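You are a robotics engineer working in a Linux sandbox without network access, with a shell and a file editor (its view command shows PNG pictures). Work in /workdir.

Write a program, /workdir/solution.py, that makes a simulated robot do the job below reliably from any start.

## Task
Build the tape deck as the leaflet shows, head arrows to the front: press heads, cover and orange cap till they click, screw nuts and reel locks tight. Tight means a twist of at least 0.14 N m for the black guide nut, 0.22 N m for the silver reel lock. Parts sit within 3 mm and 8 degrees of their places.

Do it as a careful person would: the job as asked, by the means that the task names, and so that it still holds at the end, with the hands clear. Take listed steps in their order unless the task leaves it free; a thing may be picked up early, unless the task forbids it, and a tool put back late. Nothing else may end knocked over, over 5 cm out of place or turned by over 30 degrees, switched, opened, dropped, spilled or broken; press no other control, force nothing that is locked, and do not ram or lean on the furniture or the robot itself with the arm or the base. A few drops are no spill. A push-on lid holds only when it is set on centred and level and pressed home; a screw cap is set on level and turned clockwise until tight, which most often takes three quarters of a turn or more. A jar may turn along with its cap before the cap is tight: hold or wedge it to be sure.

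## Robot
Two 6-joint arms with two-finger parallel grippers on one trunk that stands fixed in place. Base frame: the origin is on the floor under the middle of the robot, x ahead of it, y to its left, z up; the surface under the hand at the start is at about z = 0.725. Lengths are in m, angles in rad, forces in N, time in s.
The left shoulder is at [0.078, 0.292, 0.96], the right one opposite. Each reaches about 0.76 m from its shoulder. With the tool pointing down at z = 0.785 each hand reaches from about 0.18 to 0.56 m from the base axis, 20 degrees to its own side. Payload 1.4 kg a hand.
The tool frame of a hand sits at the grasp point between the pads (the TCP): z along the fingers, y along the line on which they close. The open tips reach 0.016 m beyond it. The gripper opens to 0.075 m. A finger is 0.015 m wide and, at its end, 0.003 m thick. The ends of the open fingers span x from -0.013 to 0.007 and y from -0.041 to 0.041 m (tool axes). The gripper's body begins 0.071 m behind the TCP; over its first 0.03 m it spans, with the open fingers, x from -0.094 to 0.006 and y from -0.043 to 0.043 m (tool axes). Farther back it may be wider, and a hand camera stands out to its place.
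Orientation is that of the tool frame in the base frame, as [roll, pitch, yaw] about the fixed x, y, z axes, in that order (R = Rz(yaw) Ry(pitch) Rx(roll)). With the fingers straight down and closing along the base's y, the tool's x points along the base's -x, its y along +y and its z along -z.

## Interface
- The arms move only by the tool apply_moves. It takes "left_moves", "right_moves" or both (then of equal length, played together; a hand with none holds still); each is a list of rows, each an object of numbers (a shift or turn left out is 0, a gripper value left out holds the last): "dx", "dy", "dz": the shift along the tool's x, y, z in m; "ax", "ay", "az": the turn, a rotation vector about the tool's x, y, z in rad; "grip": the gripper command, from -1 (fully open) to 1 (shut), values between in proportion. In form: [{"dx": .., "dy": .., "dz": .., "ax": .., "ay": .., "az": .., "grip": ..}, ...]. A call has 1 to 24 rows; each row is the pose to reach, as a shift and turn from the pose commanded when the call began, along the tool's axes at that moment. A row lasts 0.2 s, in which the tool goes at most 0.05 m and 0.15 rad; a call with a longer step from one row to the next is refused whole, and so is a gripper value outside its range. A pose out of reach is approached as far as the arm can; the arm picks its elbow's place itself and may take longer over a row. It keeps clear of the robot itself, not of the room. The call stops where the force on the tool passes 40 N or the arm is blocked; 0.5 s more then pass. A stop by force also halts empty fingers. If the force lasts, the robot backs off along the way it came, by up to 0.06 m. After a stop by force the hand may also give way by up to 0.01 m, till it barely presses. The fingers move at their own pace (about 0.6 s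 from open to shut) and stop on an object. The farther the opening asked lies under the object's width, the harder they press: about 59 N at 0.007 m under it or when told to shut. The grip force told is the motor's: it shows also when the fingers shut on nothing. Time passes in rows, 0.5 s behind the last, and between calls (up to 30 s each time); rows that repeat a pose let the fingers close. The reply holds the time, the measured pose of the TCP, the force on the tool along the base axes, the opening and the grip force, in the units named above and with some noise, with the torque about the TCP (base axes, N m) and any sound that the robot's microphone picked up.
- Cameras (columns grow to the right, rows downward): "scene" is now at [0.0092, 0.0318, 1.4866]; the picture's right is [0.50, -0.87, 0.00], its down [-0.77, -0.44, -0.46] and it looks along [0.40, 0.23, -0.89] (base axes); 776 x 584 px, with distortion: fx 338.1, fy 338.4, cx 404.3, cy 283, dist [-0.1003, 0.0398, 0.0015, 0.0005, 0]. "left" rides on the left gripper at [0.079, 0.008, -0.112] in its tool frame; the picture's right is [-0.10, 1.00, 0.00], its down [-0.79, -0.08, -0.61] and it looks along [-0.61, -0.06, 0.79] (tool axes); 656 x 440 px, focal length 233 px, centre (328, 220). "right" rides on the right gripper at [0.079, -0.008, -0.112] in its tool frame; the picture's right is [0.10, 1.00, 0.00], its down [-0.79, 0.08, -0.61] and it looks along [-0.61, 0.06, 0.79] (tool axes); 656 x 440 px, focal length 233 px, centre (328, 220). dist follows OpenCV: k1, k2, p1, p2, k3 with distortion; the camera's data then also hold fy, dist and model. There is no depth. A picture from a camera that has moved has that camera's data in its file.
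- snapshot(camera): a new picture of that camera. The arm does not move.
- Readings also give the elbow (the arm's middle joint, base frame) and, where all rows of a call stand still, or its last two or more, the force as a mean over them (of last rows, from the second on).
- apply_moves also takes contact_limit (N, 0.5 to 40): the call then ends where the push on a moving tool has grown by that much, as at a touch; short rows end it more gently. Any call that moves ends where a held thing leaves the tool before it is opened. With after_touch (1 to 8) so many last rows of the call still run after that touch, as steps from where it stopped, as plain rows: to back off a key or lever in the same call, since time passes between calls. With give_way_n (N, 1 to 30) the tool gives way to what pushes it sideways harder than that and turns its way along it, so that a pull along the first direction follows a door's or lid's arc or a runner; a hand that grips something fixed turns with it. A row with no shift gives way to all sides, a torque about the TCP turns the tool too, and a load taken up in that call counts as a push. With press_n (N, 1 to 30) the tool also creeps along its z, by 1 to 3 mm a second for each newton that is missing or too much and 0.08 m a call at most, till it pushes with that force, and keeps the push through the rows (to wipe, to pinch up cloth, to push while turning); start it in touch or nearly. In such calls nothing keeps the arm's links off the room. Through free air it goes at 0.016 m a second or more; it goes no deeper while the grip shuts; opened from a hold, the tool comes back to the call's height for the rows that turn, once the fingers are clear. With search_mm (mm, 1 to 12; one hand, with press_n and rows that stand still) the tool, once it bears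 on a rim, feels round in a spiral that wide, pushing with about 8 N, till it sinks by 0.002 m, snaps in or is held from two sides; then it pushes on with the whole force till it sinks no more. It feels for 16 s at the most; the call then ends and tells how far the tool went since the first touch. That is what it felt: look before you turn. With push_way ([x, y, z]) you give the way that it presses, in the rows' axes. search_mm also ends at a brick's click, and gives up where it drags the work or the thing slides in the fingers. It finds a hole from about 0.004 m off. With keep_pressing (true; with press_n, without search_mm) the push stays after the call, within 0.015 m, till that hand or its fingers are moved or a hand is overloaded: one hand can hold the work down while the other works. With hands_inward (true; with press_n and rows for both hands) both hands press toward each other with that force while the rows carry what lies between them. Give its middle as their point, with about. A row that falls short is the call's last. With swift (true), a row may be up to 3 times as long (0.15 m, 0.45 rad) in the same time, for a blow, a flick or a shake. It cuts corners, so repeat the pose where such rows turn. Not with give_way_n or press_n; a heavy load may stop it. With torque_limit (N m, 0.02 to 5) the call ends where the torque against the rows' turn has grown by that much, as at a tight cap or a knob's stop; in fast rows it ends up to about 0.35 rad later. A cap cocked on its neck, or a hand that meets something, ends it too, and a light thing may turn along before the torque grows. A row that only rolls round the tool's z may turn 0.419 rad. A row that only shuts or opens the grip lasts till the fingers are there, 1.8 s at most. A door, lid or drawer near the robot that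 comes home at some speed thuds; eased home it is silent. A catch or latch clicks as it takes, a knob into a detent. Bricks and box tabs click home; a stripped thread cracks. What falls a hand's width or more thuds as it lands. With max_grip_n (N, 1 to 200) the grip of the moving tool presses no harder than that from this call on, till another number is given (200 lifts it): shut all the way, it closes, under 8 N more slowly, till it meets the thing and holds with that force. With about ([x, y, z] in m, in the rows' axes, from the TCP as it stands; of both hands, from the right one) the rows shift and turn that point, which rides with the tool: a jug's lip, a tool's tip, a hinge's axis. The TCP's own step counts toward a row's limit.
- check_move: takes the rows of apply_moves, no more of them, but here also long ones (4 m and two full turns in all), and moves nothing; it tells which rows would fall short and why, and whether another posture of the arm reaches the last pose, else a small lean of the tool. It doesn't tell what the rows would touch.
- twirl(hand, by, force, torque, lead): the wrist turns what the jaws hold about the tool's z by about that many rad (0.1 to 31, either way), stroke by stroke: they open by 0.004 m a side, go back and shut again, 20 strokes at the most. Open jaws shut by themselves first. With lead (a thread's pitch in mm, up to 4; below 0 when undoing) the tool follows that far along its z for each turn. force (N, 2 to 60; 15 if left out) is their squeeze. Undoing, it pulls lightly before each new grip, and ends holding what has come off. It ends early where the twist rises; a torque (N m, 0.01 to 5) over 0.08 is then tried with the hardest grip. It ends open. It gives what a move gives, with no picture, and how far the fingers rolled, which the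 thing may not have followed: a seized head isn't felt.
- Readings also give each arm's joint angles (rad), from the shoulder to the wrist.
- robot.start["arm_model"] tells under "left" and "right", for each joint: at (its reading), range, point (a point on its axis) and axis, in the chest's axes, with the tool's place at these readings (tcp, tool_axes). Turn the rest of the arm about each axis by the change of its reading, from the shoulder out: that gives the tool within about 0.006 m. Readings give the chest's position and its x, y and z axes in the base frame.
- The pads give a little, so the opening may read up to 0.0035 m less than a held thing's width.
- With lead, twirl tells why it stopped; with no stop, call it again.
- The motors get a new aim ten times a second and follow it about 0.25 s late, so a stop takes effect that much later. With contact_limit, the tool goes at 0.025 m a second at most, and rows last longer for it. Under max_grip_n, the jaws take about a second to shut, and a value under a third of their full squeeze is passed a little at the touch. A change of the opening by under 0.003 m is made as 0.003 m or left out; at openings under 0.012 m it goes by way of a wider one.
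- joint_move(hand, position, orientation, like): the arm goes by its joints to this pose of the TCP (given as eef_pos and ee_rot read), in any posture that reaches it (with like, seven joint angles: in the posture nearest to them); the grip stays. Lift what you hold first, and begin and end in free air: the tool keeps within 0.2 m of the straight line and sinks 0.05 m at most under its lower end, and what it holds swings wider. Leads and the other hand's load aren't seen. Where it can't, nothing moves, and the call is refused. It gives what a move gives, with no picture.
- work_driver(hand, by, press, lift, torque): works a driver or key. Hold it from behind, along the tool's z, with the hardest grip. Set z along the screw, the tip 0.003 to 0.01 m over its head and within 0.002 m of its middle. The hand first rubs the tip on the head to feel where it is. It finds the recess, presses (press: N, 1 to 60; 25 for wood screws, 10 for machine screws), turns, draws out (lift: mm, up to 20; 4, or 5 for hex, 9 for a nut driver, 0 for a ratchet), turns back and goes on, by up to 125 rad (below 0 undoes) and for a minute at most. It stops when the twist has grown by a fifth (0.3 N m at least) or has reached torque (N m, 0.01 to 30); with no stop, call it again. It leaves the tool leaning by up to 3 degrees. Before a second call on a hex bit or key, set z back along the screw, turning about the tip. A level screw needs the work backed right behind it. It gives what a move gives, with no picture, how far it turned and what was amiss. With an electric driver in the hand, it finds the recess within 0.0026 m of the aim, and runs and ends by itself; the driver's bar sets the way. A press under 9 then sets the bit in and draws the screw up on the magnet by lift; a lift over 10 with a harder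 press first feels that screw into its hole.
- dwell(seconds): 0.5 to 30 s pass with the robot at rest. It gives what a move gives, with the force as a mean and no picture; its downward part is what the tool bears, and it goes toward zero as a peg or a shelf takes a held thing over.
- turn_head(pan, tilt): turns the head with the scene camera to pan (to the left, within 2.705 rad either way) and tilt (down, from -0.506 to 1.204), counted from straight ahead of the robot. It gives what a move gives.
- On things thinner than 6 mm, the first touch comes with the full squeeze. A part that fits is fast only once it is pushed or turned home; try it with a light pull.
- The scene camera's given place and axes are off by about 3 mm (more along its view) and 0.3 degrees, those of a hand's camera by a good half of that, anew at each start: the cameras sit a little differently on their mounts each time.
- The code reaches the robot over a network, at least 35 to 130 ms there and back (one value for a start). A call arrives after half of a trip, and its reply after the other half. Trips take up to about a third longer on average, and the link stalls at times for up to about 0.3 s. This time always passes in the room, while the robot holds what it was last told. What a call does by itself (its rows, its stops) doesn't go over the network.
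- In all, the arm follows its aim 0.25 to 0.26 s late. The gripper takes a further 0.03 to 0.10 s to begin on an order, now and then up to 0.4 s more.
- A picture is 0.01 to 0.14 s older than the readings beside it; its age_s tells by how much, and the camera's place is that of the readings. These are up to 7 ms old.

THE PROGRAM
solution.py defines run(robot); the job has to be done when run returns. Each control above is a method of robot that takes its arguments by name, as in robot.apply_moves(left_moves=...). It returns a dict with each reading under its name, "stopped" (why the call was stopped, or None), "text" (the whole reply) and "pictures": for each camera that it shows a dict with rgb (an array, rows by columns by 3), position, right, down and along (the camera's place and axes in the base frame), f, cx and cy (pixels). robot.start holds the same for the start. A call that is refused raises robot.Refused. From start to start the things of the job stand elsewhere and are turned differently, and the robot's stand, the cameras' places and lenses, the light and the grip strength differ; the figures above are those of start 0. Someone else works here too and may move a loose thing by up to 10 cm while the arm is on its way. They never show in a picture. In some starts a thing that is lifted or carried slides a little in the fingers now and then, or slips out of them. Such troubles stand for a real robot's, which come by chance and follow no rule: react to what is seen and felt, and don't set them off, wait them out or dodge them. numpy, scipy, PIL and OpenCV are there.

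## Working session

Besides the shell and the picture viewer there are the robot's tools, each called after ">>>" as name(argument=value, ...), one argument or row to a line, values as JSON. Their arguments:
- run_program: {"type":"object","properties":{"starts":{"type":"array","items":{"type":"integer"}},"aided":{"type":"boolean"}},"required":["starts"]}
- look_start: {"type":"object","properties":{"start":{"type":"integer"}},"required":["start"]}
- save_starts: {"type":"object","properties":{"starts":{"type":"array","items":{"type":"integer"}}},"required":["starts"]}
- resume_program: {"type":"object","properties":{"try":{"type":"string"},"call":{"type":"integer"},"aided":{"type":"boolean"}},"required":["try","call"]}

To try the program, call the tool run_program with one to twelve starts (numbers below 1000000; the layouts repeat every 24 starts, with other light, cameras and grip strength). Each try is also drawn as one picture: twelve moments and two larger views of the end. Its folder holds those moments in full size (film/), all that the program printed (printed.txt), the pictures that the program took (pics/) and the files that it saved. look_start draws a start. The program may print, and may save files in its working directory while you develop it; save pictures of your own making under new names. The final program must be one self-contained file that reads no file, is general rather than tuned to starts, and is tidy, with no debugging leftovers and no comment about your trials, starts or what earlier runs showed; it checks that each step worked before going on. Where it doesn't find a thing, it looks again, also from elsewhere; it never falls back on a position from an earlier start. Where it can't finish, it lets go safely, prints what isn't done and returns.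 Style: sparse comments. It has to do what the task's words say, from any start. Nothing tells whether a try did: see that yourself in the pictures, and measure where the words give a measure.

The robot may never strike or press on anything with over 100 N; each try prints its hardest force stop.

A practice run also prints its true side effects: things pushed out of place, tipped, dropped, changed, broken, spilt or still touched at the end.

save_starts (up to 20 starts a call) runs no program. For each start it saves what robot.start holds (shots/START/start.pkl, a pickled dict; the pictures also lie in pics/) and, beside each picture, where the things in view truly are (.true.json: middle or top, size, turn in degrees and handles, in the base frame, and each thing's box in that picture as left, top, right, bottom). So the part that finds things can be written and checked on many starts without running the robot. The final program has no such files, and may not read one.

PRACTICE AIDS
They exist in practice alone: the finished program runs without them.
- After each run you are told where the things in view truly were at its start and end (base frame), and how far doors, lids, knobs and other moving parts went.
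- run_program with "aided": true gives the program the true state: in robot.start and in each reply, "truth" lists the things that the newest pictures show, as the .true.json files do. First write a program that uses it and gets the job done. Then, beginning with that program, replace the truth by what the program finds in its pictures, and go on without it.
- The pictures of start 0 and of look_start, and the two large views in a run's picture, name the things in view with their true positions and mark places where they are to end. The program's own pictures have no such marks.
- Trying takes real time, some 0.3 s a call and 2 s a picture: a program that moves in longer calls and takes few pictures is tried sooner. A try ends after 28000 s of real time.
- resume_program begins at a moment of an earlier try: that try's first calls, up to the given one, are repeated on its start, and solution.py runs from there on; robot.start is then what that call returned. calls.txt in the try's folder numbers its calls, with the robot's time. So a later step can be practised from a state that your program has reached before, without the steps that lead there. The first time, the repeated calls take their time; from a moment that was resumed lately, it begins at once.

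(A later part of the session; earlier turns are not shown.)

```bash
cd /workdir && grep -h -E "==|gripped|truth|SEARCH|FINAL|STROKE" runs/009*/out.txt runs/010_start10/out.txt | grep -v look | cut -c1-230 | head -50; echo; grep -h -E "==|truth|STROKE|SEARCH|FINAL" runs/010_start13/out.txt runs/010_start9/out.txt| cut -c1-200 | head -60
```

```text
21 == 0 black erase head cost 36.92 pitch 10.0 [ 28.37  62.4  -31.62 -44.41  -3.02 -15.74] [  4.79  28.65  14.3  -56.94  -1.05  -4.33]
38   gripped 16.8 57.7 [-1.44 -0.48 -1.54 -0.    0.   -0.  ]
39   truth [-0.35  0.93  0.15  0.07  0.  ]
49   truth-model [-0.42 -0.21 -0.12  0.22  0.  ] tool [-0.01  0.18  0.66]
55   truth-model [-0.33  0.52 -0.62  0.3   0.  ] tool [ 0.84 -0.7  -0.5 ]
61   truth-model [ 0.16 -0.07 -0.18  0.22  0.  ] tool [0.38 0.19 0.81]
67   truth-model [-0.17 -0.04 -0.11  0.01  0.  ] tool [0.96 0.07 0.33]
73   truth-model [-0.05  0.52 -0.59  0.2   0.  ] tool [-0.13  0.47 -0.1 ]
92   truth-seat [2.  1.  1.2 0.  1. ]
96   FINAL black erase head [ 4.  -0.  -0.8 -2.  20. ]
96 == 1 red record head cost 107.64 pitch 20.0 [ 36.71  66.26 -38.69 -43.59 -16.29 -50.34] [ -2.61  28.83  14.1  -45.55  19.47  93.42]
113   gripped 21.0 58.1 [-0.44 -0.76 -2.62 -0.    0.    0.  ]
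114   truth [ 0.81 -1.08  1.57 -0.04  1.  ]
125   truth-model [-2.41  2.84  1.56 -0.11  0.  ] tool [1.35 0.42 1.07]
131   truth-model [-1.92  2.75  1.65 -0.16  0.  ] tool [ 1.55  1.08 -0.09]
137   truth-model [-1.98  2.92  1.68 -0.18  0.  ] tool [-0.14 -0.13  0.93]
141   truth-model [-1.82  2.62  1.94  0.09  0.  ] tool [0.76 0.24 0.21]
147   truth-model [-2.25  2.48  0.93 -0.18  0.  ] tool [0.39 1.23 0.36]
166   truth-seat [ 3.   1.   1.2 -3.   1. ]
170   FINAL red record head [ 1.  -3.   2.2 -3.  23. ]
170 == 2 green playback head cost 34.59 pitch 5.0 [ 22.7   62.59 -31.16 -39.72  -1.69 -13.76] [ -3.74  33.4    7.52 -49.35  -0.09   4.61]
188   gripped 17.1 58.1 [ 1.15  0.81  1.25 -0.   -0.    0.  ]
189   truth [-0.08  0.58  0.11  0.04  0.  ]
201   truth-model [ 0.07  0.2  -0.02 -0.01  0.  ] tool [0.58 0.79 0.76]
207   truth-model [ 0.11  0.33 -0.41 -0.09  0.  ] tool [0.97 0.82 0.38]
213   truth-model [-0.04  0.57 -0.54 -0.23  0.  ] tool [ 1.12 -0.3   1.32]
219   truth-model [-0.14  0.15 -0.04 -0.    0.  ] tool [-0.7   0.24 -0.83]
225   truth-model [-0.29  0.83 -0.27 -0.03  0.  ] tool [ 1.2  -0.53 -0.45]
244   truth-seat [ 2.  -0.   2.2  0.   1. ]
248   FINAL green playback head [ 2.   2.   2.2  1.  23. ]
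248 == 4 capstan sleeve cost 19.45 pitch 0.0 [-32.09  62.15 -29.11 -36.52  -0.67   1.24] [-12.22  42.43  -6.66 -39.25  -0.67   0.69]
265   gripped 11.7 57.6 [-1.39 -0.47 -0.29  0.    0.   -0.  ]
266   truth [ 0.47 -0.38 -0.22  0.01  0.  ]
278   truth-model [ 0.4  -0.34  0.83 -0.22  0.  ] tool [0.49 0.13 0.26]
284   truth-model [ 0.77 -0.23  0.63 -0.52  0.  ] tool [-0.35  0.89 -2.01]
290   truth-model [ 0.69  0.32  0.31 -0.31  0.  ] tool [0.86 0.4  1.22]
295   truth-model [ 0.43  0.26  0.65 -0.3   0.  ] tool [0.18 0.76 0.17]
301   truth-model [ 0.68 -0.27  0.41 -0.24  0.  ] tool [-0.17  0.36  0.48]
312   truth-seat [ 2.  -1.  19.7 19.   0. ]
316   FINAL capstan sleeve [ 14.   -4.  -11.3 -31.  112. ]
316 == 5 rubber pinch roller cost 27.37 pitch 0.0 [-41.45  64.81 -33.42 -34.84  -0.68 -68.73] [-11.3   36.25   4.42 -44.12  -0.68  27.66]
333   gripped 26.7 58.4 [ 1.15 -1.19 -1.46 -0.    0.    0.01]
334   truth [-2.04  0.52 -0.19 -1.04  0.  ]
343   truth-model [-0.66  0.92  0.19 -1.03  1.  ] tool [ 0.98  0.84 -0.04]
349   truth-model [-0.77  0.73  1.   -1.4   1.  ] tool [ 2.07  0.21 -0.11]
355   truth-model [-0.33  0.58  0.77 -0.96  0.  ] tool [-2.29  1.22 -2.47]
361   truth-model [-0.8   0.83  0.39 -1.02  0.  ] tool [-0.7  -0.15 -0.51]
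366   truth-model [-0.31  1.23  1.08 -1.22  0.  ] tool [-0.32 -0.47 -0.34]
374   truth-seat [  2.  -1.  19. 129.   1.]
378   FINAL rubber pinch roller [  26.  -12.  -10. -165.  164.]

15 == 7 brass spacer cost 36.86 pitch 0.0 [ 52.85  58.04 -16.71 -39.56   0.92   1.72] [ 14.06  46.09  -9.44 -34.87   0.92   1.35]
22   truth [ 1.06 -0.61 -0.2   1.03  0.  ]
24   truth-model [0.76 0.54 2.71 1.21 1.  ]
26   truth-seat [ -0.   0.  37. 139.   0.] [-0.44 -0.17 36.65 -0.27  0.33  0.16]
27   SEARCH 20.3 ["left joints allow a turn about the tool's z of: [2.094, -2.094]", 'the left tool went since the first touch: [0.0002, -0.0002, 0.0003]'] [-0.59 -1.51 -0.45  0.14  2.5   0.36] [-1.32
28   truth-seat [ -2.   0.  -0. 139.   2.]
33   FINAL brass spacer [ -2.   0.  -0. 141.   0.]
33 == 9 guide roller cost 18.41 pitch 0.0 [ 30.11  35.97  26.98 -61.07   0.95  14.63] [ 13.98  45.32 -10.38 -33.05   0.95   1.22]
40   truth [-0.25  0.21 -0.04 -2.93  0.  ]
42   truth-model [-1.93 -0.38  0.08 -2.36  1.  ]
44   truth-seat [  7.  -1.  25. -76.   1.] [ 6.72 -0.92 24.84  0.09 -1.8  -0.4 ]
47   SEARCH 3.8 ["left joints allow a turn about the tool's z of: [2.094, -2.094]", 'the left tool went since the first touch: [0.0057, 0.0017, -0.0231]', 'stopped in row 10 (left hand): the held thin
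48   truth-seat [ 65. -70.  -5.  42.  90.]
52   FINAL guide roller [ 135. -147.   -5. -138.   90.]
52 == 11 black guide nut cost 33.52 pitch 0.0 [ 39.78  63.27 -30.42 -31.05   1.06   1.46] [ 14.03  43.85 -12.04 -30.01   1.06   1.23]
59   truth [ 0.89 -0.38  0.67 -0.    0.  ]
61   truth-model [0.9  0.05 2.06 0.21 2.  ]
63   truth-seat [ -0.   -1.   11.5 -26.    1. ] [-0.22 -0.97 11.32 -0.06  0.11  0.11]
66   SEARCH 17.8 ["left joints allow a turn about the tool's z of: [2.094, -2.094]", 'the left tool went since the first touch: [-0.0001, -0.0001, -0.001]'] [-1.45 -1.    4.73 -0.56  2.53 -0.23] [-1.3
67   truth-seat [ -2.    0.    6.5 -30.    0. ]
70   truth-seat [ -2.    0.    6.5 -30.    0. ]
72   STROKE 0 None [-0.15, 0.0, 0.07] [-2.21  2.11  4.02] [-2.32  1.54 -5.17  1.46  0.87  1.3 ] truth [ -2.    0.    6.5 -84.    0. ] ["left joints allow a turn about the tool's z of: [1.222, -2.967]"
79   STROKE 1 None [-0.07, 0.01, 0.05] [4.97 0.02 0.24] [ 18.08  -6.19 -14.48  -0.    -3.46   0.42] truth [  -2.     0.     6.5 -116.     0. ] ["left joints allow a turn about the tool's z of: [1.222,
86   STROKE 2 None [-0.03, 0.02, 0.06] [ 6.21  0.09 -0.31] [ 18.17  -5.78 -13.78   0.3   -3.51   0.18] truth [  -2.     0.     5.5 -166.     0. ] ["left joints allow a turn about the tool's z of: [1.2
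93   STROKE 3 None [-0.03, 0.07, 0.08] [ 6.11  0.25 -0.01] [ 18.09  -5.86 -13.7    0.37  -3.58   0.41] truth [ -2.    0.    5.5 153.    0. ] ["left joints allow a turn about the tool's z of: [1.222, -
100   STROKE 4 None [-0.05, 0.05, 0.03] [3.88 0.24 0.41] [ 18.76  -5.61 -14.06   0.42  -3.86   0.52] truth [-2.   0.   5.5 90.   0. ] ["left joints allow a turn about the tool's z of: [1.222, -2.967]"
107   STROKE 5 None [-0.07, 0.03, 0.08] [ 4.58  0.11 -0.38] [ 18.1   -6.2  -14.54   0.16  -3.44   0.57] truth [-2.   0.   5.5 41.   0. ] ["left joints allow a turn about the tool's z of: [1.222, -2.96
114   STROKE 6 None [-0.01, -0.05, 0.08] [ 2.72 -0.16 -0.03] [ 18.93  -5.55 -14.01   0.14  -3.65   0.28] truth [-2.   0.   5.5 -5.   0. ] ["left joints allow a turn about the tool's z of: [1.222, -2.9
121   STROKE 7 None [-0.03, 0.06, 0.11] [ 7.09  0.33 -0.07] [ 18.5   -5.7  -13.83   0.29  -3.62   0.57] truth [ -2.    0.    5.5 -57.    0. ] ["left joints allow a turn about the tool's z of: [1.222, 
128   STROKE 8 None [-0.07, 0.0, 0.04] [6.54 0.82 0.37] [ 19.46  -5.27 -13.82   0.5   -3.81   0.28] truth [  -2.     0.     5.5 -116.     0. ] ["left joints allow a turn about the tool's z of: [1.222,
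135   STROKE 9 None [-0.04, 0.04, 0.01] [6.28 0.48 0.14] [ 18.18  -5.91 -14.44   0.27  -3.54   0.5 ] truth [  -2.     0.     4.5 -163.     0. ] ["left joints allow a turn about the tool's z of: [1.222
142   STROKE 10 None [0.03, 0.0, 0.05] [ 5.46  0.23 -0.01] [ 18.59  -6.05 -14.11   0.25  -3.75   0.27] truth [ -2.    0.    4.5 150.    0. ] ["left joints allow a turn about the tool's z of: [1.222, -
149   STROKE 11 None [0.03, -0.02, 0.08] [ 5.34  0.36 -0.28] [ 18.78  -4.77 -13.7    0.33  -3.82   0.27] truth [ -2.    0.    4.5 100.    0. ] ["left joints allow a turn about the tool's z of: [1.222,
156   STROKE 12 None [-0.03, 0.03, 0.01] [ 5.9   0.75 -0.49] [ 19.38  -5.14 -14.08   0.42  -3.89   0.26] truth [-2.   0.   4.5 43.   0. ] ["left joints allow a turn about the tool's z of: [1.222, -2.9
163   STROKE 13 None [0.02, 0.0, 0.04] [ 2.13  0.09 -0.22] [ 19.31  -5.06 -13.05   0.47  -4.09   0.38] truth [ -2.    0.    4.5 -21.    0. ] ["left joints allow a turn about the tool's z of: [1.222, -
170   FINAL black guide nut [ -2.    0.    4.5 -84.    0. ]
14 == 13 full silver reel cost 55.36 pitch 35.0 [ 27.31  72.79 -46.29 -58.47   0.06  -1.25] [ 11.4   39.34   2.54 -73.85  -0.08  -1.44]
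21   truth [ 0.43  0.04 -0.47  0.13  0.  ]
23   truth-model [ -5.69  -3.27 -64.6    0.05   0.  ]
24 == 15 silver reel lock cost 41.69 pitch 20.0 [ 40.06  61.29 -25.51 -52.73   0.15  -0.88] [ 11.45  51.55 -26.81 -41.7   -0.05  -1.42]
31   truth [ 1.02 -0.52 -0.11  0.08  0.  ]
33   truth-model [ 3.45  2.01  3.6  -0.78  1.  ]
35   truth-seat [ -2.   0.   9. -30.   1.] [-1.36  0.03  8.72 -0.2   0.56 -0.06]
38   SEARCH 18.3 ["left joints allow a turn about the tool's z of: [2.094, -2.094]", 'the left tool went since the first touch: [0.0004, -0.0001, 0.0001]'] [ 3.26 -0.67  7.88  2.02 -5.99  0.06] [-0.15
39   truth-seat [  4.   0.  10. -29.   6.]
42   truth-seat [  2.  -2.  10. -29.   5.]
44   STROKE 0 None [0.04, -0.08, 0.06] [-7.13 -2.41  4.92] [ 0.66 -3.78 -0.66 -0.42  0.01  0.23] truth [  2.  -6.   9. -70.   0.] ["left joints allow a turn about the tool's z of: [1.222, -2.793]"]
49   STROKE 1 None [0.18, -0.05, 0.16] [-4.21 -0.47  0.69] [-10.6    3.13 -19.93   0.71   3.15   1.85] truth [ 22. -39. -28. -48. 157.] ["left joints allow a turn about the tool's z of: [1.222, -2.793
54   STROKE 2 None [0.03, 0.07, 0.04] [-4.75 -2.1   6.45] [11.63 -5.54  5.42 -0.41 -3.12 -0.04] truth [ 22. -39. -28. -48. 157.] ["left joints allow a turn about the tool's z of: [1.222, -2.793]"]
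59   STROKE 3 None [0.09, -0.08, 0.23] [-5.99 -0.99  8.2 ] [-6.8   1.46  5.34  0.53  0.94  2.22] truth [ 22. -39. -28. -48. 157.] ["left joints allow a turn about the tool's z of: [1.222, -2.793]"]
64   STROKE 4 None [0.01, -0.01, 0.06] [-4.98 -2.53  6.1 ] [10.32 -4.75  5.74 -0.57 -2.71  0.01] truth [ 26. -40. -34. -45. 180.] ["left joints allow a turn about the tool's z of: [1.222, -2.793]"]
69   STROKE 5 None [-0.07, -0.07, 0.18] [-7.69 -1.65 10.47] [-4.6   0.15 11.26  0.12  0.3   2.12] truth [ 26. -40. -34. -46. 180.] ["left joints allow a turn about the tool's z of: [1.222, -2.793]"]
74   STROKE 6 None [0.1, 0.02, 0.02] [-1.44 -1.55  8.41] [12.24 -5.7  11.41 -0.59 -3.38  0.24] truth [ 37. -36. -34. -47. 180.] ["left joints allow a turn about the tool's z of: [1.222, -2.793]"]
79   STROKE 7 stopped in row 4 (left hand): the torque grew by the amount asked; the commanded pose is now the measured one [0.06, 0.38, 0.02] [2.5 0.1 0.8] [-4.16 -6.48 12.43  0.22  0.2  65.64] truth
84    truth [ 37. -36. -34. -47. 180.]
87   FINAL silver reel lock [ 37. -36. -34. -47. 180.]
```

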